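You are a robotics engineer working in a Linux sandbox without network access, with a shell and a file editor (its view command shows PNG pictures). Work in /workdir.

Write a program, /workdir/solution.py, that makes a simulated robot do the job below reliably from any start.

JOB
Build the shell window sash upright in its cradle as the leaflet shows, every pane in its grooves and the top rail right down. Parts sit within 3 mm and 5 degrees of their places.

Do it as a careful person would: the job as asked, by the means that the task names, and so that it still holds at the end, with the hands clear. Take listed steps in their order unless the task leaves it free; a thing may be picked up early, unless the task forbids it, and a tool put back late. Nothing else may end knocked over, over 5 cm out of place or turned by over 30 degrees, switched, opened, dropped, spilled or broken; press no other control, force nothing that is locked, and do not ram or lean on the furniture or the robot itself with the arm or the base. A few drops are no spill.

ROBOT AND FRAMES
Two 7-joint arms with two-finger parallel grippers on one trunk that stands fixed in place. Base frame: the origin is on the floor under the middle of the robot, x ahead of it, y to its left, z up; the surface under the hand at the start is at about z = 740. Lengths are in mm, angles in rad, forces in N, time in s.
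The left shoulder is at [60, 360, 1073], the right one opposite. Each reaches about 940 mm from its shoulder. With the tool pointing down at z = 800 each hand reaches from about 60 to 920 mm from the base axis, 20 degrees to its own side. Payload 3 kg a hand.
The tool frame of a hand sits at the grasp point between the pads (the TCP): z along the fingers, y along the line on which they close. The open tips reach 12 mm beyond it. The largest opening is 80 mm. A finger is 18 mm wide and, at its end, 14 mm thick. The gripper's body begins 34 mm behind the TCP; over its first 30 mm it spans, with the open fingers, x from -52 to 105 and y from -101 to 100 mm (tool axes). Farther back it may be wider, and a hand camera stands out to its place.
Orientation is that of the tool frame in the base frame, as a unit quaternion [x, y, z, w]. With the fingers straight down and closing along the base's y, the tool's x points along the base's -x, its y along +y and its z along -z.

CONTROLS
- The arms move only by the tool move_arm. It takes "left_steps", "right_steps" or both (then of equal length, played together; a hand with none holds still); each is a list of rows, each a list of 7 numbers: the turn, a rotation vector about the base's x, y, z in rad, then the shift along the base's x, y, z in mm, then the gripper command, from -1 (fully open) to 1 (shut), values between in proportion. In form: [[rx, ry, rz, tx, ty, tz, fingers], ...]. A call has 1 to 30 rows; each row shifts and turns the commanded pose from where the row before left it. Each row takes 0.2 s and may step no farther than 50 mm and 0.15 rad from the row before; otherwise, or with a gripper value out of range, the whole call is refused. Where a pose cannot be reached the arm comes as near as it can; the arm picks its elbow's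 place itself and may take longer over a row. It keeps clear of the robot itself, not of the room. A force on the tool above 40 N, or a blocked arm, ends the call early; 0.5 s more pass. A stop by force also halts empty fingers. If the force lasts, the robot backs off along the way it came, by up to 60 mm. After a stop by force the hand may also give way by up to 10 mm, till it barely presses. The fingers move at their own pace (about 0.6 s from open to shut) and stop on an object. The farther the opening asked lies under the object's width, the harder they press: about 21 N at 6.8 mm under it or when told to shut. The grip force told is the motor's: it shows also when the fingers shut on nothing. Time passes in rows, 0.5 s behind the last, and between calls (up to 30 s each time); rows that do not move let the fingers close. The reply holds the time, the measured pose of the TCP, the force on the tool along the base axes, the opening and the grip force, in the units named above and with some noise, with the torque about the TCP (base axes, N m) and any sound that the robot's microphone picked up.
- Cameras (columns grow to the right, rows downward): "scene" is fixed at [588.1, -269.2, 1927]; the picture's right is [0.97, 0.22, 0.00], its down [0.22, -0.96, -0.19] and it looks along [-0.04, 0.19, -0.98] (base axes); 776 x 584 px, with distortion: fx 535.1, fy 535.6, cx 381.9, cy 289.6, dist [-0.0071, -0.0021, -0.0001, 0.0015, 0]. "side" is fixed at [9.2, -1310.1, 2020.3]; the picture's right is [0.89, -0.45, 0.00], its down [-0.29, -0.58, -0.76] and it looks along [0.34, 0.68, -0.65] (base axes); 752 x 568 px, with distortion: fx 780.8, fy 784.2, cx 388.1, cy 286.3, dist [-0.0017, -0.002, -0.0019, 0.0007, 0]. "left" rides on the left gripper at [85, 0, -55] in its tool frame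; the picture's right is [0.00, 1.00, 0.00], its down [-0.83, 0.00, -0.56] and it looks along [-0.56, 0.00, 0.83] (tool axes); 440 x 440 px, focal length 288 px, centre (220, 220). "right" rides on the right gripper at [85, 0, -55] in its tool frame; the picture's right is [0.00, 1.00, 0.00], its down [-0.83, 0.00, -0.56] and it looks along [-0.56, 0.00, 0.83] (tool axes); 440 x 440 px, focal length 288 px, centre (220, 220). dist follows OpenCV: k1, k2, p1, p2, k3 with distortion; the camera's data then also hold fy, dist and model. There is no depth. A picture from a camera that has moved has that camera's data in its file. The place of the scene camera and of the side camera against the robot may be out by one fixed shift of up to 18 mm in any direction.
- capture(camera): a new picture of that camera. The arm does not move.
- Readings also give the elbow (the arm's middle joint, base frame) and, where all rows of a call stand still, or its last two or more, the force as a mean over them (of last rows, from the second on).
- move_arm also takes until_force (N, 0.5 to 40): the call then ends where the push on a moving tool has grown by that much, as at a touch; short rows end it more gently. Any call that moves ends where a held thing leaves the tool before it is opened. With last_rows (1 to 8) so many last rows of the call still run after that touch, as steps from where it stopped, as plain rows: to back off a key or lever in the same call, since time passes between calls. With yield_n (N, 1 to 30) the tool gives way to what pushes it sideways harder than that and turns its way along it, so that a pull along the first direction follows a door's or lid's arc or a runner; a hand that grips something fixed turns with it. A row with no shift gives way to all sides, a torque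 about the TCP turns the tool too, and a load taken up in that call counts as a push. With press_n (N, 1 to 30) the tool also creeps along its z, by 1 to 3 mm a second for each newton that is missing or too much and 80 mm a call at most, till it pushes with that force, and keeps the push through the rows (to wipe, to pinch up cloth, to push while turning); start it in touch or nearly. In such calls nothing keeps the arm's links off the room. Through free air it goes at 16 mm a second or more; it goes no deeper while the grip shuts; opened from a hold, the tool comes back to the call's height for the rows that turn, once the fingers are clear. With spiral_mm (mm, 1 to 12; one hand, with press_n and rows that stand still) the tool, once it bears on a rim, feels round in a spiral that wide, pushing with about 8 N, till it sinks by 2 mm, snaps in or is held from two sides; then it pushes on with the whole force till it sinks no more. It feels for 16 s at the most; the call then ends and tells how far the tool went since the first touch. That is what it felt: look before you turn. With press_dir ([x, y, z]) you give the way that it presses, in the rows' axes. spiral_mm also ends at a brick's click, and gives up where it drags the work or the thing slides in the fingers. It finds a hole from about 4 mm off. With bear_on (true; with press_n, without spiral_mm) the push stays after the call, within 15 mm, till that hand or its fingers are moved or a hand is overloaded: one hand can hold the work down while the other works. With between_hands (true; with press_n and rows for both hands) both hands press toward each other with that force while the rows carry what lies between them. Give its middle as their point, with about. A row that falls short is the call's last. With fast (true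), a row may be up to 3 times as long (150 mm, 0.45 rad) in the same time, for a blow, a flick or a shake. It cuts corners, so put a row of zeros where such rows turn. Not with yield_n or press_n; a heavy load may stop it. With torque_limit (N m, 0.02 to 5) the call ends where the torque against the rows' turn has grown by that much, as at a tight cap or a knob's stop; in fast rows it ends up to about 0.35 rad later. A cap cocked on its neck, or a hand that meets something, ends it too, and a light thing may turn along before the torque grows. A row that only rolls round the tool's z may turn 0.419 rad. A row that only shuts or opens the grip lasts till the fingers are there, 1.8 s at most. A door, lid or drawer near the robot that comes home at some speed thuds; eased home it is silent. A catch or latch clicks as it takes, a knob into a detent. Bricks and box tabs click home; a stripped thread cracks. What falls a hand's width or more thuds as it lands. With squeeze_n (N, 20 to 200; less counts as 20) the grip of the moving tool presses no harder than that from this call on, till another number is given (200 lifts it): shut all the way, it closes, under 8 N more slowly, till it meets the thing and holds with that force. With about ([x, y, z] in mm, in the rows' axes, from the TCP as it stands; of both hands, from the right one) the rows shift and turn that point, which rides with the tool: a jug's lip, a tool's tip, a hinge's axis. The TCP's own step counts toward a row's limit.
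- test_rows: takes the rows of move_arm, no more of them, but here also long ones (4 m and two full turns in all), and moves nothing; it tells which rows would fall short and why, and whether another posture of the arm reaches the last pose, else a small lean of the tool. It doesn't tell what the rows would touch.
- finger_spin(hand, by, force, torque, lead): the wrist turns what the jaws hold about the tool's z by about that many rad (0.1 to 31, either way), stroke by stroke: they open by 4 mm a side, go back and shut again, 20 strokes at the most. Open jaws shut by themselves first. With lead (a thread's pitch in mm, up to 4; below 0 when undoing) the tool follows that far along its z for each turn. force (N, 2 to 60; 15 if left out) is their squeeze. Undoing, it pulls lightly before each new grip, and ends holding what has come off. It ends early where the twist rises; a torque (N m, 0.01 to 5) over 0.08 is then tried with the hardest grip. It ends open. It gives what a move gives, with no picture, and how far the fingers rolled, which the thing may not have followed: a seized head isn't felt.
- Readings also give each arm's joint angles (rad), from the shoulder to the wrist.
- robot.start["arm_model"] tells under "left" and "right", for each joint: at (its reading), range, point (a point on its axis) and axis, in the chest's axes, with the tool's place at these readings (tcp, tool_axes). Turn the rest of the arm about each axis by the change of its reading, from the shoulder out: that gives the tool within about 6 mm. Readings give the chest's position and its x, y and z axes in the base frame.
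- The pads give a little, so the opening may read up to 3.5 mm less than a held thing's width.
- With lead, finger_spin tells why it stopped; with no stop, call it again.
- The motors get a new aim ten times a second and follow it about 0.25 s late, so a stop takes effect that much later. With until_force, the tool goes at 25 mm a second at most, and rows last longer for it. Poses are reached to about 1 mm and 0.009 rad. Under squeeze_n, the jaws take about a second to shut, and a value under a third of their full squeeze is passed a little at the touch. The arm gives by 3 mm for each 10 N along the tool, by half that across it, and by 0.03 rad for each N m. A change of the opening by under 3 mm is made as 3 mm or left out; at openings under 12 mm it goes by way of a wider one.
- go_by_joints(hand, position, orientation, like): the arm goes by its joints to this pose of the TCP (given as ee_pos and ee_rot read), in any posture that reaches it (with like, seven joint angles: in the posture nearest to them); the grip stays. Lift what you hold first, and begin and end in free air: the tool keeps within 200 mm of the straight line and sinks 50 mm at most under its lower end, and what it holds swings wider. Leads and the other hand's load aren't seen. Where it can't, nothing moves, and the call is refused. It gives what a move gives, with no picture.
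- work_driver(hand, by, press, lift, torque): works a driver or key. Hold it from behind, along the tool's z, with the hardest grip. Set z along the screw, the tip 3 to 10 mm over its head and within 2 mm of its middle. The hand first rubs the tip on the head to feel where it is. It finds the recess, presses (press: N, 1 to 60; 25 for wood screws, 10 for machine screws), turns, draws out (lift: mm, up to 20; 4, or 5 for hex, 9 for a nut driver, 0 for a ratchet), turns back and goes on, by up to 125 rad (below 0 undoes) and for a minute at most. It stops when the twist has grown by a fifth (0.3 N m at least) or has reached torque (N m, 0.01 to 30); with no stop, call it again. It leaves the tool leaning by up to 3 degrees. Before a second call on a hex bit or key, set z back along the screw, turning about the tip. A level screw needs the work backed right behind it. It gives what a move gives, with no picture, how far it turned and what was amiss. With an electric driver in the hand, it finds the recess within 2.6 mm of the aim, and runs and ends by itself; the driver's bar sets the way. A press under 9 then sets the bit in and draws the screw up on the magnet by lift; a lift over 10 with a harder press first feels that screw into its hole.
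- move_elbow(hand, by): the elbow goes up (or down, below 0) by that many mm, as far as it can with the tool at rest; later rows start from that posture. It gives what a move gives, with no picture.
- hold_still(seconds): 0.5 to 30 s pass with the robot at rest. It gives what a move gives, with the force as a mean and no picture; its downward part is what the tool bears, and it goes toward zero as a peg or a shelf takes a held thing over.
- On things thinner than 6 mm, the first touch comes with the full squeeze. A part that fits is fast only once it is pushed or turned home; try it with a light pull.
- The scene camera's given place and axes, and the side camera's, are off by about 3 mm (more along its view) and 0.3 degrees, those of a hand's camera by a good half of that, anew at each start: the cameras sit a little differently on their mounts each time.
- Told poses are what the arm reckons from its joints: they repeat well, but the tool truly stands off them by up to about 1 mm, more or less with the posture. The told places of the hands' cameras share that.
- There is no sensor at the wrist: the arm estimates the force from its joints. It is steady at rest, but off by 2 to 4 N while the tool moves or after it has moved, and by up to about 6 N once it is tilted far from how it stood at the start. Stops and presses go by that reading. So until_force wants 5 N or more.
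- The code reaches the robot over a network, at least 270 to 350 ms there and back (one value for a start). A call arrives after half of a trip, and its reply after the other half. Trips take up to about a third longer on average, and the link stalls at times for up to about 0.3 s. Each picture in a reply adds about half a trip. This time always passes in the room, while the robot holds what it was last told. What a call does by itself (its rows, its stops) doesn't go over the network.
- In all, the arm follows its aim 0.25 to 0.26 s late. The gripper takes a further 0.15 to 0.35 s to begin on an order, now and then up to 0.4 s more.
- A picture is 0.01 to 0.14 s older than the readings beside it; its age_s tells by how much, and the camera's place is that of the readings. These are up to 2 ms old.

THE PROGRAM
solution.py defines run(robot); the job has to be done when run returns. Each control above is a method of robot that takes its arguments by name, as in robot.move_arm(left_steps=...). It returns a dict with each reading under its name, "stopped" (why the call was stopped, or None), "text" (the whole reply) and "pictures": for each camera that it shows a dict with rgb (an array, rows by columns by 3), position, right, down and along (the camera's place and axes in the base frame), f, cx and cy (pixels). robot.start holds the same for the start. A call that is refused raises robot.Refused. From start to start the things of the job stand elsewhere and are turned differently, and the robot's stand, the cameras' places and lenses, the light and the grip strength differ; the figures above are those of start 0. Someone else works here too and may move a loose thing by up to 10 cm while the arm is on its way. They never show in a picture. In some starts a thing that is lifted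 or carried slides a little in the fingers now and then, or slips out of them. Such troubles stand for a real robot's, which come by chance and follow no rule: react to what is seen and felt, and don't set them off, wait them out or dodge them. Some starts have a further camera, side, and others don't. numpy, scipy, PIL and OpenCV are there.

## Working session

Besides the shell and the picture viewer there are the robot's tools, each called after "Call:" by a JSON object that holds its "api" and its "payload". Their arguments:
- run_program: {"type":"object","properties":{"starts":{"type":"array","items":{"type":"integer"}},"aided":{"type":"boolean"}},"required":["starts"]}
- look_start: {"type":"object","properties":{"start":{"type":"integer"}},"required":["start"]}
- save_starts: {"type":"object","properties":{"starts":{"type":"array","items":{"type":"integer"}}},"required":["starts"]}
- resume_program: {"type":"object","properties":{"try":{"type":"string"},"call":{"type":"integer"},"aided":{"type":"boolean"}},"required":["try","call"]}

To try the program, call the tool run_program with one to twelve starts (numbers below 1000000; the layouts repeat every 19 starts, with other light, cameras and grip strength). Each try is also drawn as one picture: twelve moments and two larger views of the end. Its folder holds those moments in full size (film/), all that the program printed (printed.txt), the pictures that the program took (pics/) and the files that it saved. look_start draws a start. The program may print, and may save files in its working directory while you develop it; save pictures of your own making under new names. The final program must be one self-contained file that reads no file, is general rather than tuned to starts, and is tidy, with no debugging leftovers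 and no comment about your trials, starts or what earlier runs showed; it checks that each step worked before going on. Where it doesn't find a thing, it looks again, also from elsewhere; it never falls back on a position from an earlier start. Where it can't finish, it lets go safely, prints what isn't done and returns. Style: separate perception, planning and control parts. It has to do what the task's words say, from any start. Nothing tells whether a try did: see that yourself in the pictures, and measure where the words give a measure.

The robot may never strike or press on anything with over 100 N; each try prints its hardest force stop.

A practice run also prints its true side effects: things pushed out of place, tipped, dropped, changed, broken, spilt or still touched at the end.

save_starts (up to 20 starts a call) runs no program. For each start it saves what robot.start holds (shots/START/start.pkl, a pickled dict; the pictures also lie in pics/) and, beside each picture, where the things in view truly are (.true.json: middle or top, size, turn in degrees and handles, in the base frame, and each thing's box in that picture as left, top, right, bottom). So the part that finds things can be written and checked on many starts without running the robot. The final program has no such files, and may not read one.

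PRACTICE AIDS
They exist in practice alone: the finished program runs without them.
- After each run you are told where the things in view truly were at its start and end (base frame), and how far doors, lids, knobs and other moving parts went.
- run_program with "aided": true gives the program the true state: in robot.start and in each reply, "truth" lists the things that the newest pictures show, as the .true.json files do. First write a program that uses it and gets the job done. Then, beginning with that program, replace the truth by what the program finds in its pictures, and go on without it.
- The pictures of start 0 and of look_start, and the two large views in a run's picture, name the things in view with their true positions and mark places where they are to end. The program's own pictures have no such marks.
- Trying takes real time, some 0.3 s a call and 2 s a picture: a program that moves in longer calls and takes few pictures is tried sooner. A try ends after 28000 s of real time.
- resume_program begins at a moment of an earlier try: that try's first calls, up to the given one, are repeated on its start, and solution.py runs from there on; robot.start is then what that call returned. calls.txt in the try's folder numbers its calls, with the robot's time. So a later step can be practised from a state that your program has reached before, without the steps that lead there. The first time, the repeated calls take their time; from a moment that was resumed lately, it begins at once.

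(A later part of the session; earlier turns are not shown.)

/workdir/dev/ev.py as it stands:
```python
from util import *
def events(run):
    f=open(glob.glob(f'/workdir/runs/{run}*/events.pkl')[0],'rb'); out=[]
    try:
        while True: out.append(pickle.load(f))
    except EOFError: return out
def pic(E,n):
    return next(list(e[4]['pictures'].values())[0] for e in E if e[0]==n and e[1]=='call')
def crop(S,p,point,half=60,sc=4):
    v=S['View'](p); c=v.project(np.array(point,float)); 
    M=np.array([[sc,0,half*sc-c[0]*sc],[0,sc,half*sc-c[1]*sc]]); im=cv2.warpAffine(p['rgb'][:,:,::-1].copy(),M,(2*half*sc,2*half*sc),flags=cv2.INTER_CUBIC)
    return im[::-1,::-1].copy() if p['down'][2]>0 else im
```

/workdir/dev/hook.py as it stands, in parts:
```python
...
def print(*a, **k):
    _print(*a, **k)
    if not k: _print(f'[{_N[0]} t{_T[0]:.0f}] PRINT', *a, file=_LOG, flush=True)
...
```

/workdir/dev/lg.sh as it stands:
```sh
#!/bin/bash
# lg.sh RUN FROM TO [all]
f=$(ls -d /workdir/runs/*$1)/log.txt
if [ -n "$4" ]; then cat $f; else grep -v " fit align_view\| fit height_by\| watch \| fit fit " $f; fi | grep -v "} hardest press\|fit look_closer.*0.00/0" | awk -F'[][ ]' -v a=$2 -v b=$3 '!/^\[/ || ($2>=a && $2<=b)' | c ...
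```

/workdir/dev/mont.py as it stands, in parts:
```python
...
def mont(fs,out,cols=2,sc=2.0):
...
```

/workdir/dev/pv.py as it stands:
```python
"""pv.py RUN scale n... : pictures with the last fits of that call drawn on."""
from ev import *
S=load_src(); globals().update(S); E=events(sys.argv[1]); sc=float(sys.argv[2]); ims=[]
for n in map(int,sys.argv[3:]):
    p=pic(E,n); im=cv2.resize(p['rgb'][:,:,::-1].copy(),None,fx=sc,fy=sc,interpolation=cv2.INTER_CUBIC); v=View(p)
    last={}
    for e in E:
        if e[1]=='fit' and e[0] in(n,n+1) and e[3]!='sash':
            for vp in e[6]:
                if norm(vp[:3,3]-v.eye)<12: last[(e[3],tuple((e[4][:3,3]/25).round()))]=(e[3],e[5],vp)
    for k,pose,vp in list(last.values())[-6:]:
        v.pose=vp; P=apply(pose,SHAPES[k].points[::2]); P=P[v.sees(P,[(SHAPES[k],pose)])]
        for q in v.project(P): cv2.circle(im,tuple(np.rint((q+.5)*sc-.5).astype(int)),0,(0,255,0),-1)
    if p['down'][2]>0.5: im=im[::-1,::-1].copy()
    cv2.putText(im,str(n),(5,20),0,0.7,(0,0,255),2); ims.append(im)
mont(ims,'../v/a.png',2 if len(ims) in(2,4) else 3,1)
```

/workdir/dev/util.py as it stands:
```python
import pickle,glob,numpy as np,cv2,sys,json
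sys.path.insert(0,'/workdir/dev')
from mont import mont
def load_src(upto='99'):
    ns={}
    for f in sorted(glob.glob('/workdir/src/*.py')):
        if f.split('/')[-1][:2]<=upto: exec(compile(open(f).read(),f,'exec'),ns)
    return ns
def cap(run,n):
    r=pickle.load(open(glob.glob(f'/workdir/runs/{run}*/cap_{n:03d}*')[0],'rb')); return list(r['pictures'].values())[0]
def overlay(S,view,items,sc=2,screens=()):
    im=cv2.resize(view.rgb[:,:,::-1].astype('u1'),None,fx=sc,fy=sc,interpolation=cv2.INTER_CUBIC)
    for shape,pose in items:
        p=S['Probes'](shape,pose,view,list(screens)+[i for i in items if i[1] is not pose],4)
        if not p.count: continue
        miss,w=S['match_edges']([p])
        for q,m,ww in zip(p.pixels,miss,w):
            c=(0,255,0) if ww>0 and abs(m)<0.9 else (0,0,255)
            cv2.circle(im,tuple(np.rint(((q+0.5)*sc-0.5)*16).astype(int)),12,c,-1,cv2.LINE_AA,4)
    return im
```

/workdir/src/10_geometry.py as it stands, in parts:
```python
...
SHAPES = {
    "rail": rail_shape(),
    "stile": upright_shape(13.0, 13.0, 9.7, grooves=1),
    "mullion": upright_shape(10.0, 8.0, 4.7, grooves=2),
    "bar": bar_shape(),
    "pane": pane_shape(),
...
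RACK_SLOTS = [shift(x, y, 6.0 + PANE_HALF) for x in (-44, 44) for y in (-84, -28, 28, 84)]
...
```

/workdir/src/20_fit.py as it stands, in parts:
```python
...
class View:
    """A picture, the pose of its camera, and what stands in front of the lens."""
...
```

Call:
{"api": "run_program", "payload": {"starts": [38,39,40,41,44,46,47,48]}}

```text
start 38: the program ran to its end; ended at 920 s after 348 calls; force stops 1, the hardest at 40 N; side effects: none; picture: runs/010_start38/film.png
truly, at the start (base frame, mm): sash rail middle [455.0, 10.0, 754.0], turned -87.0 degrees; sash rail middle [663.0, -50.0, 754.0], turned -88.0 degrees; sash stile middle [385.0, -196.0, 753.0], turned 96.0 degrees; sash mullion middle [586.0, -380.0, 748.0], turned -65.0 degrees; sash mullion middle [879.0, -366.0, 748.0], turned 107.0 degrees; sash mullion middle [759.0, -353.0, 748.0], turned -96.0 degrees; sash stile middle [484.0, -345.0, 753.0], turned -79.0 degrees; shell pane middle [415.0, 368.0, 779.0], turned -73.0 degrees; shell pane middle [441.0, 284.0, 779.0], turned -73.0 degrees; shell pane middle [469.0, 384.0, 779.0], turned -73.0 degrees; shell pane middle [494.0, 300.0, 779.0], turned -73.0 degrees; shell pane middle [522.0, 400.0, 779.0], turned -73.0 degrees; shell pane middle [548.0, 316.0, 779.0], turned -73.0 degrees; shell pane middle [576.0, 416.0, 779.0], turned -73.0 degrees; shell pane middle [601.0, 332.0, 779.0], turned -73.0 degrees; short bar middle [774.0, 39.0, 747.0], turned 158.0 degrees
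truly, at the end (base frame, mm): sash rail middle [583.0, 0.0, 769.0], turned -90.0 degrees; sash rail middle [339.0, 175.0, 754.0], turned -90.0 degrees; sash stile middle [583.0, 157.0, 849.0], turned 90.0 degrees; sash mullion middle [583.0, 0.0, 849.0], turned -179.0 degrees; sash mullion middle [583.0, 76.0, 849.0], turned 0.0 degrees; sash mullion middle [583.0, -76.0, 849.0], turned 12.0 degrees; sash stile middle [583.0, -157.0, 849.0], turned 89.0 degrees; shell pane middle [583.0, 38.0, 885.0], turned -90.0 degrees; shell pane middle [584.0, -38.0, 885.0], turned -90.0 degrees; shell pane middle [583.0, 113.0, 812.0], turned -90.0 degrees; shell pane middle [584.0, 38.0, 812.0], turned -90.0 degrees; shell pane middle [583.0, -39.0, 812.0], turned -90.0 degrees; shell pane middle [583.0, -115.0, 812.0], turned -90.0 degrees; shell pane middle [586.0, 419.0, 779.0], turned -73.0 degrees; shell pane middle [584.0, 114.0, 885.0], turned -90.0 degrees; short bar middle [583.0, 38.0, 849.0], turned 90.0 degrees
a pane was not where it had been
the pane slipped out of the left hand
no clear route for the left hand
Giving up: no part can be brought to the place of the upper pane 4
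Not done: upper pane 4, top rail

start 39: the program ran to its end; ended at 1093 s after 406 calls; force stops 0; side effects: none; picture: runs/010_start39/film.png
truly, at the start (base frame, mm): sash rail middle [516.0, -6.0, 754.0], turned -87.0 degrees; sash rail middle [744.0, -5.0, 754.0], turned -101.0 degrees; sash stile middle [415.0, -254.0, 753.0], turned 73.0 degrees; sash mullion middle [838.0, -102.0, 748.0], turned 94.0 degrees; sash mullion middle [724.0, -292.0, 748.0], turned -89.0 degrees; sash mullion middle [783.0, -360.0, 748.0], turned -78.0 degrees; sash stile middle [651.0, -313.0, 753.0], turned -91.0 degrees; shell pane middle [490.0, 442.0, 779.0], turned -77.0 degrees; shell pane middle [509.0, 356.0, 779.0], turned -77.0 degrees; shell pane middle [544.0, 454.0, 779.0], turned -77.0 degrees; shell pane middle [564.0, 368.0, 779.0], turned -77.0 degrees; shell pane middle [599.0, 467.0, 779.0], turned -77.0 degrees; shell pane middle [619.0, 381.0, 779.0], turned -77.0 degrees; shell pane middle [654.0, 479.0, 779.0], turned -77.0 degrees; shell pane middle [673.0, 393.0, 779.0], turned -77.0 degrees; short bar middle [844.0, 329.0, 747.0], turned 7.0 degrees
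truly, at the end (base frame, mm): sash rail middle [633.0, 50.0, 769.0], turned -90.0 degrees; sash rail middle [633.0, 50.0, 930.0], turned -90.0 degrees; sash stile middle [633.0, 207.0, 849.0], turned 165.0 degrees; sash mullion middle [633.0, 50.0, 849.0], turned 127.0 degrees; sash mullion middle [633.0, 126.0, 849.0], turned -47.0 degrees; sash mullion middle [633.0, -26.0, 849.0], turned 105.0 degrees; sash stile middle [633.0, -107.0, 849.0], turned 90.0 degrees; shell pane middle [633.0, 164.0, 812.0], turned 90.0 degrees; shell pane middle [633.0, 87.0, 812.0], turned -90.0 degrees; shell pane middle [633.0, 12.0, 812.0], turned 90.0 degrees; shell pane middle [632.0, -64.0, 885.0], turned 90.0 degrees; shell pane middle [633.0, -64.0, 812.0], turned 90.0 degrees; shell pane middle [632.0, 11.0, 885.0], turned 90.0 degrees; shell pane middle [634.0, 164.0, 885.0], turned 90.0 degrees; shell pane middle [633.0, 88.0, 885.0], turned 90.0 degrees; short bar middle [633.0, 87.0, 849.0], turned 90.0 degrees
a pane was not where it had been
a pane was not where it had been
a pane was not where it had been
The sash is built.

start 40: the program ran to its end; ended at 967 s after 360 calls; force stops 0; side effects: none; picture: runs/010_start40/film.png
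truly, at the start (base frame, mm): sash rail middle [489.0, 33.0, 754.0], turned -102.0 degrees; sash rail middle [657.0, -97.0, 754.0], turned -91.0 degrees; sash stile middle [826.0, -423.0, 753.0], turned 80.0 degrees; sash mullion middle [526.0, -318.0, 748.0], turned -20.0 degrees; sash mullion middle [583.0, -447.0, 748.0], turned -139.0 degrees; sash mullion middle [749.0, -194.0, 748.0], turned -63.0 degrees; sash stile middle [495.0, -216.0, 753.0], turned 176.0 degrees; shell pane middle [574.0, 356.0, 779.0], turned -69.0 degrees; shell pane middle [606.0, 274.0, 779.0], turned -69.0 degrees; shell pane middle [626.0, 376.0, 779.0], turned -69.0 degrees; shell pane middle [658.0, 294.0, 779.0], turned -69.0 degrees; shell pane middle [678.0, 397.0, 779.0], turned -69.0 degrees; shell pane middle [710.0, 314.0, 779.0], turned -69.0 degrees; shell pane middle [731.0, 417.0, 779.0], turned -69.0 degrees; shell pane middle [762.0, 335.0, 779.0], turned -69.0 degrees; short bar middle [376.0, 239.0, 747.0], turned 170.0 degrees
truly, at the end (base frame, mm): sash rail middle [583.0, 0.0, 769.0], turned -90.0 degrees; sash rail middle [583.0, 0.0, 930.0], turned -90.0 degrees; sash stile middle [583.0, 157.0, 849.0], turned 90.0 degrees; sash mullion middle [583.0, 76.0, 849.0], turned 97.0 degrees; sash mullion middle [583.0, 0.0, 849.0], turned -179.0 degrees; sash mullion middle [583.0, -76.0, 849.0], turned -100.0 degrees; sash stile middle [583.0, -157.0, 850.0], turned 90.0 degrees; shell pane middle [583.0, 114.0, 812.0], turned -90.0 degrees; shell pane middle [583.0, 38.0, 812.0], turned -90.0 degrees; shell pane middle [582.0, -38.0, 812.0], turned -90.0 degrees; shell pane middle [582.0, -114.0, 812.0], turned -90.0 degrees; shell pane middle [583.0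, 114.0, 885.0], turned -91.0 degrees; shell pane middle [584.0, 38.0, 885.0], turned -90.0 degrees; shell pane middle [583.0, -38.0, 885.0], turned -90.0 degrees; shell pane middle [583.0, -115.0, 885.0], turned -90.0 degrees; short bar middle [583.0, 114.0, 849.0], turned 90.0 degrees
the fingers closed amiss at a mullion
no clear route for the left hand
The sash is built.

start 41: the program ran to its end; ended at 1024 s after 377 calls; force stops 0; side effects: none; picture: runs/010_start41/film.png
truly, at the start (base frame, mm): sash rail middle [498.0, 57.0, 754.0], turned -94.0 degrees; sash rail middle [656.0, 88.0, 754.0], turned -85.0 degrees; sash stile middle [369.0, -212.0, 753.0], turned 20.0 degrees; sash mullion middle [598.0, -268.0, 748.0], turned 80.0 degrees; sash mullion middle [720.0, -215.0, 748.0], turned -92.0 degrees; sash mullion middle [844.0, -282.0, 748.0], turned 77.0 degrees; sash stile middle [437.0, -414.0, 753.0], turned -131.0 degrees; shell pane middle [496.0, 422.0, 779.0], turned -85.0 degrees; shell pane middle [505.0, 335.0, 779.0], turned -85.0 degrees; shell pane middle [552.0, 427.0, 779.0], turned -85.0 degrees; shell pane middle [560.0, 340.0, 779.0], turned -85.0 degrees; shell pane middle [608.0, 433.0, 779.0], turned -85.0 degrees; shell pane middle [616.0, 345.0, 779.0], turned -85.0 degrees; shell pane middle [663.0, 438.0, 779.0], turned -85.0 degrees; shell pane middle [672.0, 350.0, 779.0], turned -85.0 degrees; short bar middle [735.0, 14.0, 747.0], turned 67.0 degrees
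truly, at the end (base frame, mm): sash rail middle [583.0, 50.0, 769.0], turned -90.0 degrees; sash rail middle [583.0, 50.0, 930.0], turned -90.0 degrees; sash stile middle [583.0, 207.0, 850.0], turned -92.0 degrees; sash mullion middle [583.0, 126.0, 849.0], turned -171.0 degrees; sash mullion middle [583.0, -26.0, 849.0], turned 56.0 degrees; sash mullion middle [583.0, 50.0, 849.0], turned -66.0 degrees; sash stile middle [583.0, -107.0, 849.0], turned -41.0 degrees; shell pane middle [583.0, 164.0, 812.0], turned -91.0 degrees; shell pane middle [583.0, 88.0, 812.0], turned -90.0 degrees; shell pane middle [583.0, 12.0, 812.0], turned -90.0 degrees; shell pane middle [583.0, -65.0, 812.0], turned -90.0 degrees; shell pane middle [584.0, 164.0, 885.0], turned -90.0 degrees; shell pane middle [582.0, 88.0, 885.0], turned -90.0 degrees; shell pane middle [583.0, 12.0, 885.0], turned -90.0 degrees; shell pane middle [582.0, -64.0, 885.0], turned -90.0 degrees; short bar middle [582.0, 12.0, 849.0], turned 90.0 degrees
no clear route for the right hand
no clear route for the left hand
The sash is built.

start 44: the program ran to its end; ended at 1021 s after 382 calls; force stops 0; side effects: none; picture: runs/010_start44/film.png
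truly, at the start (base frame, mm): sash rail middle [441.0, -88.0, 754.0], turned -87.0 degrees; sash rail middle [683.0, -153.0, 754.0], turned -87.0 degrees; sash stile middle [401.0, -393.0, 753.0], turned -111.0 degrees; sash mullion middle [778.0, -366.0, 748.0], turned -82.0 degrees; sash mullion middle [679.0, -448.0, 748.0], turned -98.0 degrees; sash mullion middle [733.0, -440.0, 748.0], turned -90.0 degrees; sash stile middle [534.0, -477.0, 753.0], turned -58.0 degrees; shell pane middle [458.0, 340.0, 779.0], turned -112.0 degrees; shell pane middle [425.0, 259.0, 779.0], turned -112.0 degrees; shell pane middle [510.0, 319.0, 779.0], turned -112.0 degrees; shell pane middle [477.0, 238.0, 779.0], turned -112.0 degrees; shell pane middle [562.0, 298.0, 779.0], turned -112.0 degrees; shell pane middle [528.0, 216.0, 779.0], turned -112.0 degrees; shell pane middle [614.0, 276.0, 779.0], turned -112.0 degrees; shell pane middle [580.0, 195.0, 779.0], turned -112.0 degrees; short bar middle [790.0, 31.0, 747.0], turned 89.0 degrees
truly, at the end (base frame, mm): sash rail middle [583.0, -100.0, 769.0], turned -90.0 degrees; sash rail middle [583.0, -101.0, 930.0], turned -90.0 degrees; sash stile middle [583.0, -258.0, 849.0], turned -79.0 degrees; sash mullion middle [583.0, -176.0, 849.0], turned -6.0 degrees; sash mullion middle [583.0, -24.0, 849.0], turned -67.0 degrees; sash mullion middle [583.0, -100.0, 849.0], turned -78.0 degrees; sash stile middle [583.0, 57.0, 849.0], turned -156.0 degrees; shell pane middle [583.0, -62.0, 812.0], turned -90.0 degrees; shell pane middle [583.0, 14.0, 812.0], turned -90.0 degrees; shell pane middle [583.0, -215.0, 812.0], turned -90.0 degrees; shell pane middle [583.0, -138.0, 812.0], turned -90.0 degrees; shell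 pane middle [583.0, -63.0, 885.0], turned 90.0 degrees; shell pane middle [583.0, 13.0, 885.0], turned 90.0 degrees; shell pane middle [583.0, -214.0, 885.0], turned -90.0 degrees; shell pane middle [582.0, -138.0, 885.0], turned 90.0 degrees; short bar middle [583.0, 14.0, 849.0], turned 90.0 degrees
The sash is built.

start 46: the program ran to its end; ended at 1087 s after 397 calls; force stops 0; side effects: none; picture: runs/010_start46/film.png
truly, at the start (base frame, mm): sash rail middle [494.0, -115.0, 754.0], turned -80.0 degrees; sash rail middle [669.0, -115.0, 754.0], turned -94.0 degrees; sash stile middle [337.0, -356.0, 753.0], turned -80.0 degrees; sash mullion middle [584.0, -466.0, 748.0], turned -61.0 degrees; sash mullion middle [681.0, -466.0, 748.0], turned -90.0 degrees; sash mullion middle [865.0, -395.0, 748.0], turned -34.0 degrees; sash stile middle [437.0, -536.0, 753.0], turned 111.0 degrees; shell pane middle [393.0, 311.0, 779.0], turned -101.0 degrees; shell pane middle [376.0, 225.0, 779.0], turned -101.0 degrees; shell pane middle [448.0, 300.0, 779.0], turned -101.0 degrees; shell pane middle [431.0, 214.0, 779.0], turned -101.0 degrees; shell pane middle [503.0, 289.0, 779.0], turned -101.0 degrees; shell pane middle [486.0, 203.0, 779.0], turned -101.0 degrees; shell pane middle [558.0, 278.0, 779.0], turned -101.0 degrees; shell pane middle [541.0, 191.0, 779.0], turned -101.0 degrees; short bar middle [800.0, 332.0, 747.0], turned 5.0 degrees
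truly, at the end (base frame, mm): sash rail middle [583.0, -101.0, 930.0], turned -90.0 degrees; sash rail middle [583.0, -100.0, 769.0], turned -90.0 degrees; sash stile middle [583.0, -258.0, 849.0], turned 85.0 degrees; sash mullion middle [583.0, -176.0, 849.0], turned -56.0 degrees; sash mullion middle [583.0, -100.0, 849.0], turned -77.0 degrees; sash mullion middle [583.0, -24.0, 849.0], turned -99.0 degrees; sash stile middle [583.0, 57.0, 849.0], turned 88.0 degrees; shell pane middle [584.0, -214.0, 885.0], turned -90.0 degrees; shell pane middle [583.0, 14.0, 812.0], turned -90.0 degrees; shell pane middle [584.0, -138.0, 812.0], turned -90.0 degrees; shell pane middle [583.0, -62.0, 812.0], turned -90.0 degrees; shell pane middle [583.0, 14.0, 885.0], turned -90.0 degrees; shell pane middle [583.0, -215.0, 812.0], turned -90.0 degrees; shell pane middle [583.0, -138.0, 885.0], turned 90.0 degrees; shell pane middle [584.0, -63.0, 885.0], turned -90.0 degrees; short bar middle [583.0, -138.0, 849.0], turned -90.0 degrees
the fingers closed amiss at a bar
no clear route for the right hand
no clear route for the right hand
The sash is built.

start 47: the program ran to its end; ended at 1068 s after 397 calls; force stops 0; side effects: none; picture: runs/010_start47/film.png
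truly, at the start (base frame, mm): sash rail middle [424.0, 19.0, 754.0], turned -101.0 degrees; sash rail middle [701.0, 27.0, 754.0], turned -94.0 degrees; sash stile middle [423.0, -298.0, 753.0], turned 125.0 degrees; sash mullion middle [677.0, -262.0, 748.0], turned -95.0 degrees; sash mullion middle [733.0, -277.0, 748.0], turned 87.0 degrees; sash mullion middle [826.0, -280.0, 748.0], turned 61.0 degrees; sash stile middle [601.0, -331.0, 753.0], turned -92.0 degrees; shell pane middle [489.0, 477.0, 779.0], turned -101.0 degrees; shell pane middle [473.0, 391.0, 779.0], turned -101.0 degrees; shell pane middle [544.0, 467.0, 779.0], turned -101.0 degrees; shell pane middle [528.0, 380.0, 779.0], turned -101.0 degrees; shell pane middle [599.0, 456.0, 779.0], turned -101.0 degrees; shell pane middle [583.0, 370.0, 779.0], turned -101.0 degrees; shell pane middle [654.0, 446.0, 779.0], turned -101.0 degrees; shell pane middle [638.0, 360.0, 779.0], turned -101.0 degrees; short bar middle [824.0, 150.0, 747.0], turned -168.0 degrees
truly, at the end (base frame, mm): sash rail middle [633.0, 50.0, 769.0], turned -90.0 degrees; sash rail middle [633.0, 50.0, 930.0], turned -90.0 degrees; sash stile middle [633.0, -107.0, 849.0], turned -17.0 degrees; sash mullion middle [633.0, -26.0, 849.0], turned 164.0 degrees; sash mullion middle [633.0, 126.0, 849.0], turned 167.0 degrees; sash mullion middle [633.0, 50.0, 849.0], turned -7.0 degrees; sash stile middle [633.0, 207.0, 849.0], turned -78.0 degrees; shell pane middle [633.0, 88.0, 812.0], turned 90.0 degrees; shell pane middle [633.0, 165.0, 812.0], turned -90.0 degrees; shell pane middle [633.0, -64.0, 812.0], turned 90.0 degrees; shell pane middle [633.0, 12.0, 812.0], turned 90.0 degrees; shell pane middle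 [633.0, 88.0, 885.0], turned 90.0 degrees; shell pane middle [633.0, 164.0, 885.0], turned 90.0 degrees; shell pane middle [632.0, -64.0, 885.0], turned 90.0 degrees; shell pane middle [632.0, 12.0, 885.0], turned -90.0 degrees; short bar middle [633.0, 164.0, 849.0], turned 90.0 degrees
a pane was not where it had been
The sash is built.

start 48: the program ran to its end; ended at 783 s after 284 calls; force stops 0; side effects: none; picture: runs/010_start48/film.png
truly, at the start (base frame, mm): sash rail middle [522.0, -65.0, 754.0], turned -77.0 degrees; sash rail middle [740.0, -56.0, 754.0], turned -84.0 degrees; sash stile middle [415.0, -345.0, 753.0], turned -81.0 degrees; sash mullion middle [685.0, -411.0, 748.0], turned -88.0 degrees; sash mullion middle [744.0, -415.0, 748.0], turned -92.0 degrees; sash mullion middle [899.0, -355.0, 748.0], turned -5.0 degrees; sash stile middle [559.0, -412.0, 753.0], turned -105.0 degrees; shell pane middle [659.0, 310.0, 779.0], turned -90.0 degrees; shell pane middle [659.0, 222.0, 779.0], turned -90.0 degrees; shell pane middle [715.0, 310.0, 779.0], turned -90.0 degrees; shell pane middle [715.0, 222.0, 779.0], turned -90.0 degrees; shell pane middle [771.0, 310.0, 779.0], turned -90.0 degrees; shell pane middle [771.0, 222.0, 779.0], turned -90.0 degrees; shell pane middle [827.0, 311.0, 779.0], turned -90.0 degrees; shell pane middle [827.0, 223.0, 779.0], turned -90.0 degrees; short bar middle [745.0, -261.0, 747.0], turned -175.0 degrees
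truly, at the end (base frame, mm): sash rail middle [459.0, -64.0, 754.0], turned -90.0 degrees; sash rail middle [633.0, -100.0, 769.0], turned -90.0 degrees; sash stile middle [633.0, -257.0, 849.0], turned 57.0 degrees; sash mullion middle [633.0, -100.0, 849.0], turned -179.0 degrees; sash mullion middle [633.0, -24.0, 849.0], turned 179.0 degrees; sash mullion middle [633.0, -176.0, 849.0], turned 179.0 degrees; sash stile middle [633.0, 57.0, 849.0], turned 123.0 degrees; shell pane middle [657.0, 310.0, 779.0], turned -90.0 degrees; shell pane middle [657.0, 220.0, 779.0], turned -90.0 degrees; shell pane middle [713.0, 310.0, 779.0], turned -90.0 degrees; shell pane middle [715.0, 222.0, 779.0], turned -90.0 degrees; shell pane middle [769.0, 310.0, 779.0], turned -90.0 degrees; shell pane middle [770.0, 222.0, 779.0], turned -90.0 degrees; shell pane middle [826.0, 311.0, 779.0], turned -90.0 degrees; shell pane middle [826.0, 223.0, 779.0], turned -90.0 degrees; short bar middle [745.0, -261.0, 747.0], turned -175.0 degrees
the fingers closed amiss at a bar
no clear route for the right hand
no clear route for the right hand
the fingers met something on the way down at a pane
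the fingers met something on the way down at a pane
a pane was not where it had been
a pane was not where it had been
a pane was not where it had been
a pane was not where it had been
a pane was not where it had been
a pane was not where it had been
a pane was not where it had been
a pane was not where it had been
a pane was not where it had been
the fingers met something on the way down at a pane
the fingers met something on the way down at a pane
a pane was not where it had been
the fingers met something on the way down at a pane
a pane was not where it had been
a pane was not where it had been
a pane was not where it had been
a pane was not where it had been
a pane was not where it had been
a pane was not where it had been
a pane was not where it had been
a pane was not where it had been
a pane was not where it had been
a pane was not where it had been
a pane was not where it had been
Giving up: there were too many setbacks at the lower pane 1
Not done: lower pane 1, lower pane 2, lower pane 3, lower pane 4, short bar 1, short bar 2, short bar 3, short bar 4, upper pane 1, upper pane 2, upper pane 3, upper pane 4, top rail
```

```bash
cd /workdir && grep -n "PRINT\|stopped in row.*left the tool\|leant\|above 40\|blocked" runs/010_start38/log.txt | cut -c1-200; N=$(grep "slipped" runs/010_start38/log.txt | head -1 | awk -F'[][ ]' '{print $2}'); dev/lg.sh 010_start38 $((N-30)) $((N+12)) | grep -v "look_closer \(rail\|bar\|stile\|mullion\)"
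```

```text
101:[132 t370] PRINT a pane was not where it had been
231:[268 t723] move_arm {} stopped in row 4 (left hand): the held thing left the tool; the commanded pose is now the measured one
232:[268 t723] PRINT the pane slipped out of the left hand
250:[286 t770] PRINT no clear route for the left hand
282:[347 t914] PRINT Giving up: no part can be brought to the place of the upper pane 4
283:[348 t919] PRINT Not done: upper pane 4, top rail
[238 t644]  fit fit_along bar v1 0.96/192 [-0.5 -0.7 -0.1] [ 0.  -0.   0.3] 
[240 t649]  feel 9 [0.3 0.1 0.4] [ 0.1 -0.1  0.1] F [-0.6, -0.2, 1.1]
[241 t650]  fingers 19.7 26.6
[244 t663] move_arm {'until_force': 8} stopped in row 10 (left hand): the force on the tool passed its limit at 40 N (the readings are from after the
[244 t663]  feel 8 [ 0.3 -0.5  2.2] [-0.1 -0.  -0.1] F [0.2, -0.8, -0.5]
[246 t666] == short bar 4 right from [443.7  -0.3 747.3] tilt 0 cost 13.5 lift 54.0 open 46 cpu 53 wall 883
[250 t681]  fit fit_along bar v1 0.98/190 [-0.1 -0.4  0. ] [-0.  0. -0.] 
[252 t685]  feel 9 [-0.2 -0.2 -0.1] [ 0.2 -0.   0.1] F [0.9, 0.6, 0.3]
[253 t687]  fingers 19.7 27.7
[257 t697]  fit fit_along bar v2 0.92/279 [-0.   0.8 -0.8] [-0.1 -0.1  0. ] 
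[257 t697]  fit fit_along bar v1 0.82/34 [-0.   1.5 -1. ] [ 0. -0.  0.] 
[257 t697]  fit fit_along bar v2 0.93/281 [ 0.  -0.6  0.1] [-0.1 -0.1  0. ] 
[258 t703]  feel 12 [-0.1  0.8 -0.1] [-0.2  0.2 -0.2] F [2.8, 1.8, 0.5]
[261 t706]  height short bar 4 0.1
[261 t706] == upper pane 1 left from [583.7 418.5 779. ] tilt 0 cost 0.1 lift 0.0 open 26 cpu 55 wall 925
[264 t716]  fit look_closer pane v1 0.84/64 [-2.4 -1.6  0. ] [ 0.7 -2.5 -0.3] 
[266 t720]  feel 9 [ 0.4 -0.1 -0.1] [ 0.1 -0.1 -0.1] F [0.1, -0.6, -0.2]
[267 t722]  fingers 1.4 26.9
[268 t723] move_arm {} stopped in row 4 (left hand): the held thing left the tool; the commanded pose is now the measured one
[268 t723] PRINT the pane slipped out of the left hand
[272 t732]  fit take_stock rack v1 0.73/263 [-2.2 -1.5  0. ] [-0.  -0.   0.2] 
[272 t732]  fit fit_along rail v1 0.97/348 [ 0.3  0.5 -0. ] [-0.   0.  -0.1] 
[272 t732] stock leaflet[830.  26. 740.] cradle[584.  -0. 740.] rack[516. 352. 740.] rail[340. 175. 754.] missing []
[272 t732] == upper pane 1 left from [609.1 334.2 779. ] tilt 0 cost 0.1 lift 0.0 open 26 cpu 56 wall 945
[274 t737]  fit look_closer pane v1 0.64/50 [-1.6 -0.3 -0. ] [-0.1  0.2  0.1] 
[276 t741]  feel 9 [-0.2 -0.   0. ] [ 0.1 -0.1 -0.2] F [-0.2, -0.2, -0.8]
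[277 t743]  fingers 1.4 27.0
```

```bash
cd /workdir && grep "stock" runs/010_start48/log.txt | cut -c1-100 | sed -n '1p;$p'; grep -A200 "== lower pane" runs/010_start48/log.txt | grep "pane\|feel" | grep -v "stock\|SETBACK" | head -40 | cut -c1-150; for r in 39 47; do grep -B2 "SETBACK a pane" runs/010_start$r/log.txt | cut -c1-150; done
```

```text
[16 t27] stock leaflet[ 869. -101.  740.] cradle[ 634. -100.  740.] rack[767. 267. 740.] rail[741. -
[282 t777] stock leaflet[ 869. -101.  740.] cradle[ 634. -100.  740.] rack[767. 267. 740.] bar[ 853.
[155 t479] == lower pane 1 left from [682.6 310.4 779. ] tilt 0 cost 17.5 lift 70.0 open 26 cpu 90 wall 645
[159 t491]  fit look_closer pane v1 0.72/64 [-0.9 -0.   0. ] [ 0.  -0.3 -0.1] 
[161 t495]  feel 9 [ 0.6  0.8 18.6] [-0.1 -0.1  0.1] F [0.3, -2.0, 2.8]
[163 t498] PRINT the fingers met something on the way down at a pane
[166 t507] == lower pane 1 left from [683.3 222.4 779. ] tilt 0 cost 17.5 lift 70.0 open 26 cpu 90 wall 677
[168 t512]  fit look_closer pane v1 0.71/55 [-1.1  0.  -0. ] [ 0.  -0.3  0.1] 
[170 t516]  feel 9 [ 0.6  0.2 18.8] [-0.1  0.1 -0.1] F [0.2, -1.3, 1.3]
[172 t518] PRINT the fingers met something on the way down at a pane
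[174 t523] == lower pane 1 left from [738.6 310.9 779. ] tilt 0 cost 17.5 lift 70.0 open 26 cpu 91 wall 696
[176 t528]  fit look_closer pane v1 0.48/58 [-2.8  0.1  0. ] [ 0.  -1.3  0.1] 
[176 t528] PRINT a pane was not where it had been
[178 t532] == lower pane 1 left from [739.3 222.9 779. ] tilt 0 cost 17.5 lift 70.0 open 26 cpu 92 wall 703
[180 t538]  fit look_closer pane v1 0.33/61 [-3.3  0.1  0. ] [ 0.  -1.8  0.1] 
[180 t538] PRINT a pane was not where it had been
[182 t542] == lower pane 1 left from [794.6 311.3 779. ] tilt 0 cost 17.5 lift 70.0 open 26 cpu 93 wall 714
[184 t548]  fit look_closer pane v1 0.45/62 [-3.7  0.1  0. ] [ 0.  -1.4 -0. ] 
[184 t548] PRINT a pane was not where it had been
[186 t552] == lower pane 1 left from [795.3 223.3 779. ] tilt 0 cost 17.5 lift 70.0 open 26 cpu 93 wall 724
[188 t557]  fit look_closer pane v1 0.41/49 [-1.  0.  0.] [ 0.  -0.6  0.1] 
[188 t557] PRINT a pane was not where it had been
[190 t561] == lower pane 1 left from [738.6 310.9 779. ] tilt 0 cost 19.1 lift 70.0 open 26 cpu 94 wall 735
[192 t566]  fit look_closer pane v1 0.48/63 [-2.3 -0.   0. ] [ 0.  -1.4 -0.1] 
[192 t566] PRINT a pane was not where it had been
[194 t571] == lower pane 1 left from [794.6 311.3 779. ] tilt 0 cost 19.1 lift 70.0 open 26 cpu 95 wall 747
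[196 t576]  fit look_closer pane v1 0.52/54 [-2.6 -0.2  0. ] [ 0.  -1.  -0.1] 
[196 t576] PRINT a pane was not where it had been
[198 t581] == lower pane 1 left from [681.6 310.4 779. ] tilt 0 cost 19.1 lift 70.0 open 26 cpu 95 wall 756
[200 t586]  fit look_closer pane v1 0.48/56 [ 0.6 -0.  -0. ] [ 0.  -0.1  0. ] 
[200 t586] PRINT a pane was not where it had been
[202 t590] == lower pane 1 left from [795.3 223.3 779. ] tilt 0 cost 20.1 lift 70.0 open 26 cpu 96 wall 764
[204 t595]  fit look_closer pane v1 0.56/52 [-0.8 -0.   0. ] [ 0.  -0.5 -0.1] 
[204 t595] PRINT a pane was not where it had been
[206 t600] == lower pane 1 left from [739.3 222.9 779. ] tilt 0 cost 20.3 lift 70.0 open 26 cpu 96 wall 772
[208 t605]  fit look_closer pane v1 0.46/48 [ 1.8 -0.1  0. ] [-0.   0.7  0.1] 
[208 t605] PRINT a pane was not where it had been
[210 t609] == lower pane 1 left from [682.  222.5 779. ] tilt 0 cost 20.5 lift 70.0 open 26 cpu 97 wall 780
[212 t615]  fit look_closer pane v1 0.65/57 [ 0.4 -0.  -0. ] [-0.   0.3 -0.1] 
[214 t618]  feel 9 [ 1.   0.3 18.7] [ 0.2 -0.1  0.1] F [0.4, 0.3, 0.2]
[216 t621] PRINT the fingers met something on the way down at a pane
[218 t625] == lower pane 1 left from [681.6 310.4 779. ] tilt 10 cost 21.0 lift 76.0 open 26 cpu 98 wall 794
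```

```bash
cd /workdir && grep "stock" runs/010_start38/log.txt | cut -c1-100; dev/lg.sh 010_start38 128 140 | grep -v "fit_along"; grep "look_closer pane" runs/010_start3[89]/log.txt runs/010_start47/log.txt | cut -c6-120; grep "stock" runs/010_start39/log.txt runs/010_start47/log.txt | cut -c6-120 | awk '{print $1,$2,$(NF-3),$(NF-2),$(NF-1),$NF; print $0}' | grep rack | cut -c1-125;  cd dev; python pv.py 010_start48 1.3 12 16 159 165
```

```text
[16 t28] stock leaflet[830.  26. 740.] cradle[584.  -0. 740.] rack[516. 352. 740.] rail[456.  10. 75
[135 t380]  fit take_stock rack v1 0.71/161 [ 0.5 -0.4  0.2] [ 0.   0.  -0.1] 
[135 t380] stock leaflet[830.  26. 740.] cradle[584.  -0. 740.] rack[516. 352. 740.] bar[739. 223. 7
[272 t732]  fit take_stock rack v1 0.73/263 [-2.2 -1.5  0. ] [-0.  -0.   0.2] 
[272 t732] stock leaflet[830.  26. 740.] cradle[584.  -0. 740.] rack[516. 352. 740.] rail[340. 175. 
[289 t780]  fit take_stock rack v1 0.74/162 [ 0.1 -0.1  0.2] [-0.   0.  -0.3] 
[289 t780] stock leaflet[830.  26. 740.] cradle[584.  -0. 740.] rack[516. 352. 740.] rail[340. 175. 
[331 t885] stock leaflet[830.  26. 740.] cradle[584.  -0. 740.] rack[516. 352. 740.] rail[340. 175. 
[347 t914] stock leaflet[830.  26. 740.] cradle[584.  -0. 740.] rack[516. 352. 740.] rail[340. 175. 
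[132 t370]  fit look_closer pane v1 0.40/55 [-0. -0. -0.] [ 0.  -0.1  0.1] 
[132 t370] PRINT a pane was not where it had been
[135 t380]  fit take_stock rack v1 0.71/161 [ 0.5 -0.4  0.2] [ 0.   0.  -0.1] 
[135 t380] stock leaflet[830.  26. 740.] cradle[584.  -0. 740.] rack[516. 352. 740.] bar[739. 223. 747.] bar[ 777. -225.  747.] bar[752. 382. 747.] bar[775.  39. 747.] rail[34
[135 t380] == lower pane 1 left from [476.5 386.2 779. ] tilt 0 cost 18.1 lift 70.0 open 26 cpu 41 wall 469
[137 t385]  fit look_closer pane v1 0.67/48 [-1.3 -0.3  0. ] [ 0.1 -0.4  0.1] 
[139 t389]  feel 9 [ 0.1  0.2 -0.2] [0.1 0.1 0. ] F [0.8, -0.1, 0.1]
[140 t390]  fingers 1.4 26.7
010_start38/log.txt:[132 t370]  fit look_closer pane v1 0.40/55 [-0. -0. -0.] [ 0.  -0.1  0.1] 
010_start38/log.txt:[137 t385]  fit look_closer pane v1 0.67/48 [-1.3 -0.3  0. ] [ 0.1 -0.4  0.1] 
010_start38/log.txt:[151 t420]  fit look_closer pane v1 0.82/51 [ 0.8 -0.   0. ] [-0.3  1.1 -0.2] 
010_start38/log.txt:[165 t454]  fit look_closer pane v1 1.00/66 [1.5 0.4 0. ] [ 0.  -0.   0.2] 
010_start38/log.txt:[179 t490]  fit look_closer pane v1 0.85/54 [-0.9 -0.8  0. ] [ 0.4 -1.3 -0.1] 
010_start38/log.txt:[264 t716]  fit look_closer pane v1 0.84/64 [-2.4 -1.6  0. ] [ 0.7 -2.5 -0.3] 
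010_start38/log.txt:[274 t737]  fit look_closer pane v1 0.64/50 [-1.6 -0.3 -0. ] [-0.1  0.2  0.1] 
010_start38/log.txt:[291 t784]  fit look_closer pane v1 0.98/50 [-2.  -0.3  0. ] [ 0.3 -1.   0.1] 
010_start38/log.txt:[305 t821]  fit look_closer pane v1 0.76/49 [0.5 0.6 0. ] [-0.3  0.9 -0. ] 
010_start39/log.txt:[165 t438]  fit look_closer pane v1 0.83/59 [2.1 0.7 0. ] [-0.4  1.6 -0. ] 
010_start39/log.txt:[183 t489]  fit look_closer pane v1 0.81/57 [1.3 0.3 0. ] [-0.2  0.8 -0. ] 
010_start39/log.txt:[197 t528]  fit look_closer pane v1 0.85/61 [3.5 0.4 0. ] [-0.2  0.9  0. ] 
010_start39/log.txt:[214 t575]  fit look_closer pane v1 0.53/55 [ 1.7  0.4 -0. ] [-0.1  0.6 -0. ] 
010_start39/log.txt:[219 t591]  fit look_closer pane v1 0.86/64 [4.1 0.3 0. ] [-0.3  1.2 -0.1] 
010_start39/log.txt:[321 t855]  fit look_closer pane v1 0.41/69 [2.5 0.7 0. ] [-0.1  0.6 -0.1] 
010_start39/log.txt:[326 t870]  fit look_closer pane v1 0.62/64 [3.3 0.5 0. ] [-0.3  1.3  0. ] 
010_start39/log.txt:[340 t906]  fit look_closer pane v1 0.58/43 [2.2 0.6 0. ] [-0.3  1.2 -0.1] 
010_start39/log.txt:[345 t922]  fit look_closer pane v1 0.93/45 [ 1.7  0.2 -0. ] [-0.   0.  -0.2] 
010_start39/log.txt:[360 t962]  fit look_closer pane v1 0.82/56 [0.1 0.5 0. ] [ 0.5 -2.3 -0.1] 
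010_start39/log.txt:[376 t1009]  fit look_closer pane v1 0.97/65 [-1.9 -0.3  0. ] [ 0.6 -2.7 -0.4] 
010_start47/log.txt:[148 t404]  fit look_closer pane v1 0.68/56 [ 1.9 -0.3  0. ] [0.1 0.5 0. ] 
010_start47/log.txt:[164 t446]  fit look_closer pane v1 0.95/62 [ 2.7 -1.5 -0. ] [0.2 1.2 0.2] 
010_start47/log.txt:[179 t489]  fit look_closer pane v1 0.88/57 [ 3.5 -1.6 -0. ] [0.1 0.3 0.2] 
010_start47/log.txt:[193 t526]  fit look_closer pane v1 0.86/59 [ 3.6 -1.7 -0. ] [0.1 0.4 0.2] 
010_start47/log.txt:[320 t852]  fit look_closer pane v1 0.88/52 [ 1.6 -0.5 -0. ] [-0.  -0.2 -0. ] 
010_start47/log.txt:[334 t890]  fit look_closer pane v1 0.81/62 [ 2.6 -1.2 -0. ] [0.3 1.4 0.1] 
010_start47/log.txt:[349 t933]  fit look_closer pane v1 0.59/66 [ 3.4 -1.3  0. ] [0.3 1.6 0.1] 
010_start47/log.txt:[354 t948]  fit look_closer pane v1 0.67/46 [ 1.5 -0.3  0. ] [ 0.2  1.2 -0. ] 
010_start47/log.txt:[367 t981]  fit look_closer pane v1 0.82/44 [ 1.9 -0.5  0. ] [-0.  -0.1 -0. ] 
010_start39/log.txt:[16 t26] stock leaflet[873.  24. 740.] cradle[633.  49. 740.] rack[582. 417. 740.] rail[515.  -
010_start39/log.txt:[31 t81] stock leaflet[874.  23. 740.] cradle[633.  50. 740.] rack[581. 417. 740.] rail[515.  -
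010_start39/log.txt:[64 t178]  fit take_stock rack v1 0.00/0 [0. 0. 0.] [0. 0. 0.] 
010_start39/log.txt:[64 t178] stock leaflet[874.  23. 740.] cradle[633.  50. 740.] rack[581. 417. 740.] mullion[ 72
010_start39/log.txt:[217 t585]  fit take_stock rack v1 0.64/247 [3.5 0.1 0.1] [-0.   0.  -0.5] 
010_start39/log.txt:[217 t585] stock leaflet[874.  23. 740.] cradle[633.  50. 740.] rack[581. 417. 740.] bar[ 852. 
010_start39/log.txt:[324 t864]  fit take_stock rack v1 0.62/257 [3.9 0.4 0.1] [ 0.  -0.  -0.6] 
010_start39/log.txt:[324 t864] rack[581. 417. 740.] rail[388.
010_start39/log.txt:[324 t864] stock leaflet[874.  23. 740.] cradle[633.  50. 740.] rack[581. 417. 740.] rail[388. 
010_start39/log.txt:[343 t916]  fit take_stock rack v1 0.73/265 [3.2 0.1 0.3] [-0.   0.  -0.5] 
010_start39/log.txt:[343 t916] rack[581. 417. 740.] rail[388.
010_start39/log.txt:[343 t916] stock leaflet[874.  23. 740.] cradle[633.  50. 740.] rack[581. 417. 740.] rail[388. 
010_start47/log.txt:[16 t25] stock leaflet[872.  74. 740.] cradle[632.  51. 740.] rack[561. 422. 740.] rail[700.  2
010_start47/log.txt:[352 t942]  fit take_stock rack v1 0.73/259 [ 1.  -1.   0.4] [ 0.   0.  -0.1] 
010_start47/log.txt:[352 t942] rack[561. 422. 740.] rail[422.
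010_start47/log.txt:[352 t942] stock leaflet[872.  74. 740.] cradle[632.  51. 740.] rack[561. 422. 740.] rail[422. Traceback (most recent call last):
  File "/workdir/dev/pv.py", line 5, in <module>
    p=pic(E,n); im=cv2.resize(p['rgb'][:,:,::-1].copy(),None,fx=sc,fy=sc,interpolation=cv2.INTER_CUBIC); v=View(p)
  File "/workdir/dev/ev.py", line 8, in pic
    return next(list(e[4]['pictures'].values())[0] for e in E if e[0]==n and e[1]=='call')
  File "/workdir/dev/ev.py", line 8, in <genexpr>
    return next(list(e[4]['pictures'].values())[0] for e in E if e[0]==n and e[1]=='call')
                ~~~~~~~~~~~~~~~~~~~~~~~~~~~~~~~^^^
IndexError: list index out of range
```

View /workdir/v/a.png

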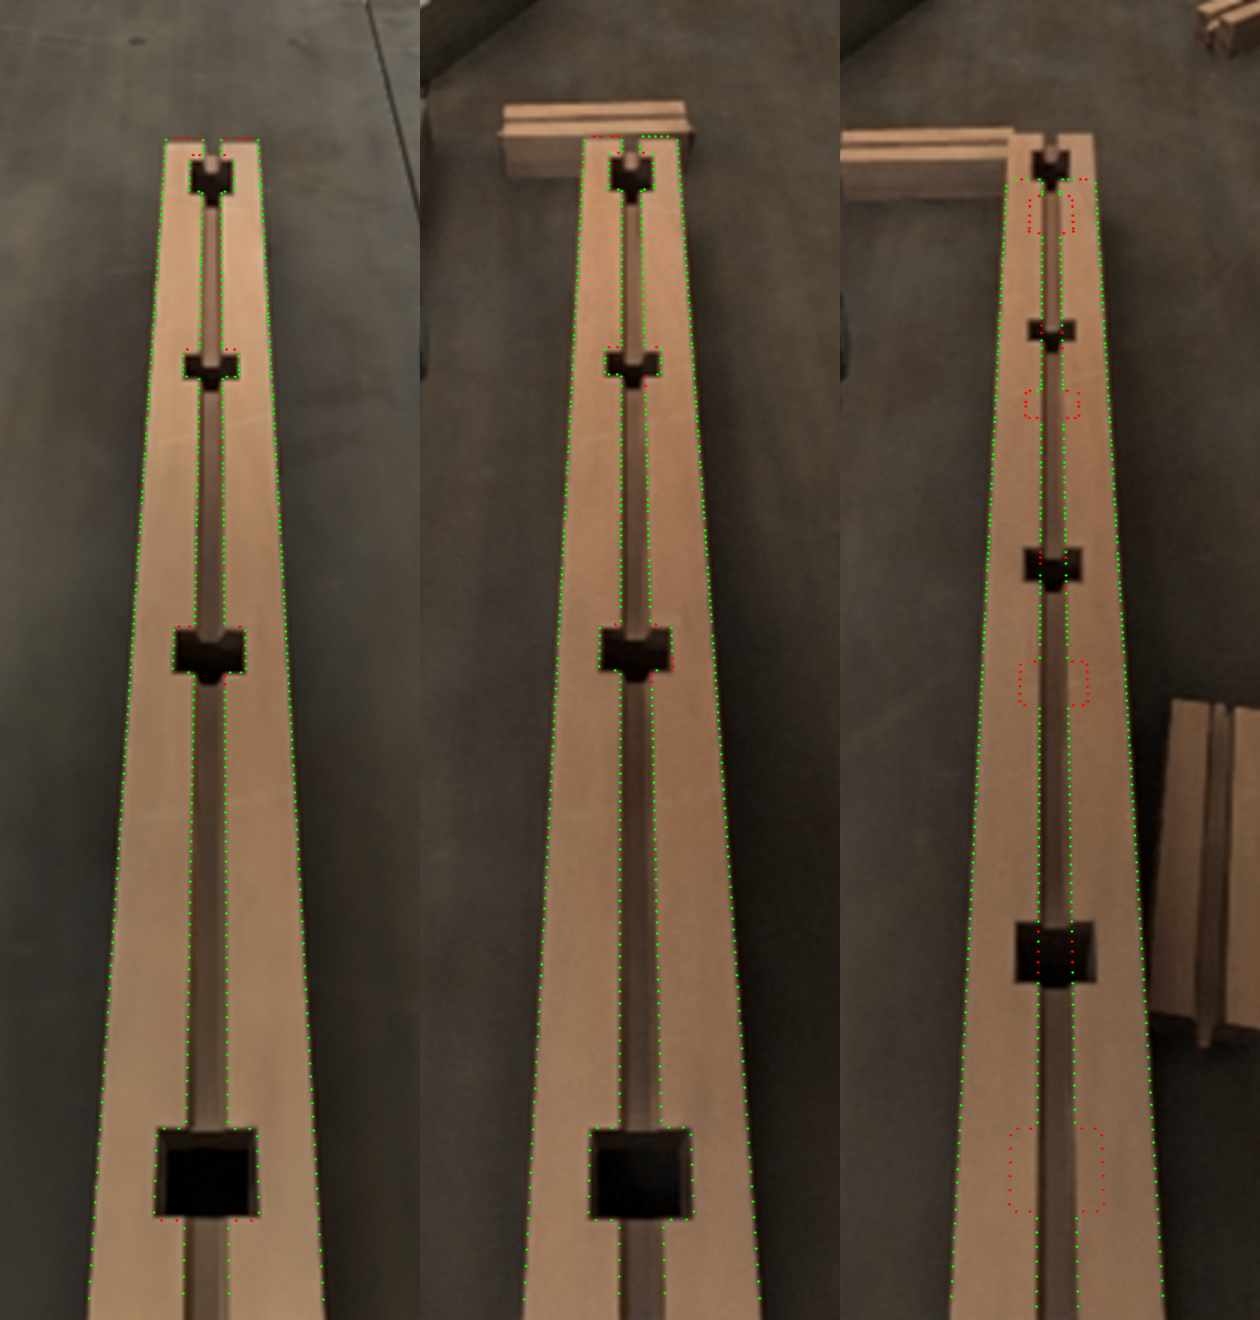

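```bash
cd /workdir/dev && cat > x2.py <<'EOF'
from ev import *
S=load_src(); globals().update(S)
ims=[]
for run in('010_start48','010_start38'):
    E=events(run); st=[e[2] for e in E if e[1]=='state'][0]; rack=st['fixtures']['rack']
    caps=[e[0] for e in E if e[1]=='call' and e[2]=='capture']; print(caps[:8])
    ns=caps[4:6]+[[n for n in caps if n>=(159 if '48' in run else 132)][0]]
    for n in ns:
        v=View(pic(E,n),st['hands']['left'][0])
        im=overlay(S,v,[(SHAPES['rack'],rack)]+[(SHAPES['pane'],rack@s) for s in RACK_SLOTS],1.4); ims.append(im)
mont(ims,'../v/a.png',3,1)
EOF
python x2.py
```

```text
[4, 6, 8, 10, 14, 16, 18, 24]
[4, 6, 8, 10, 14, 16, 18, 24]
```

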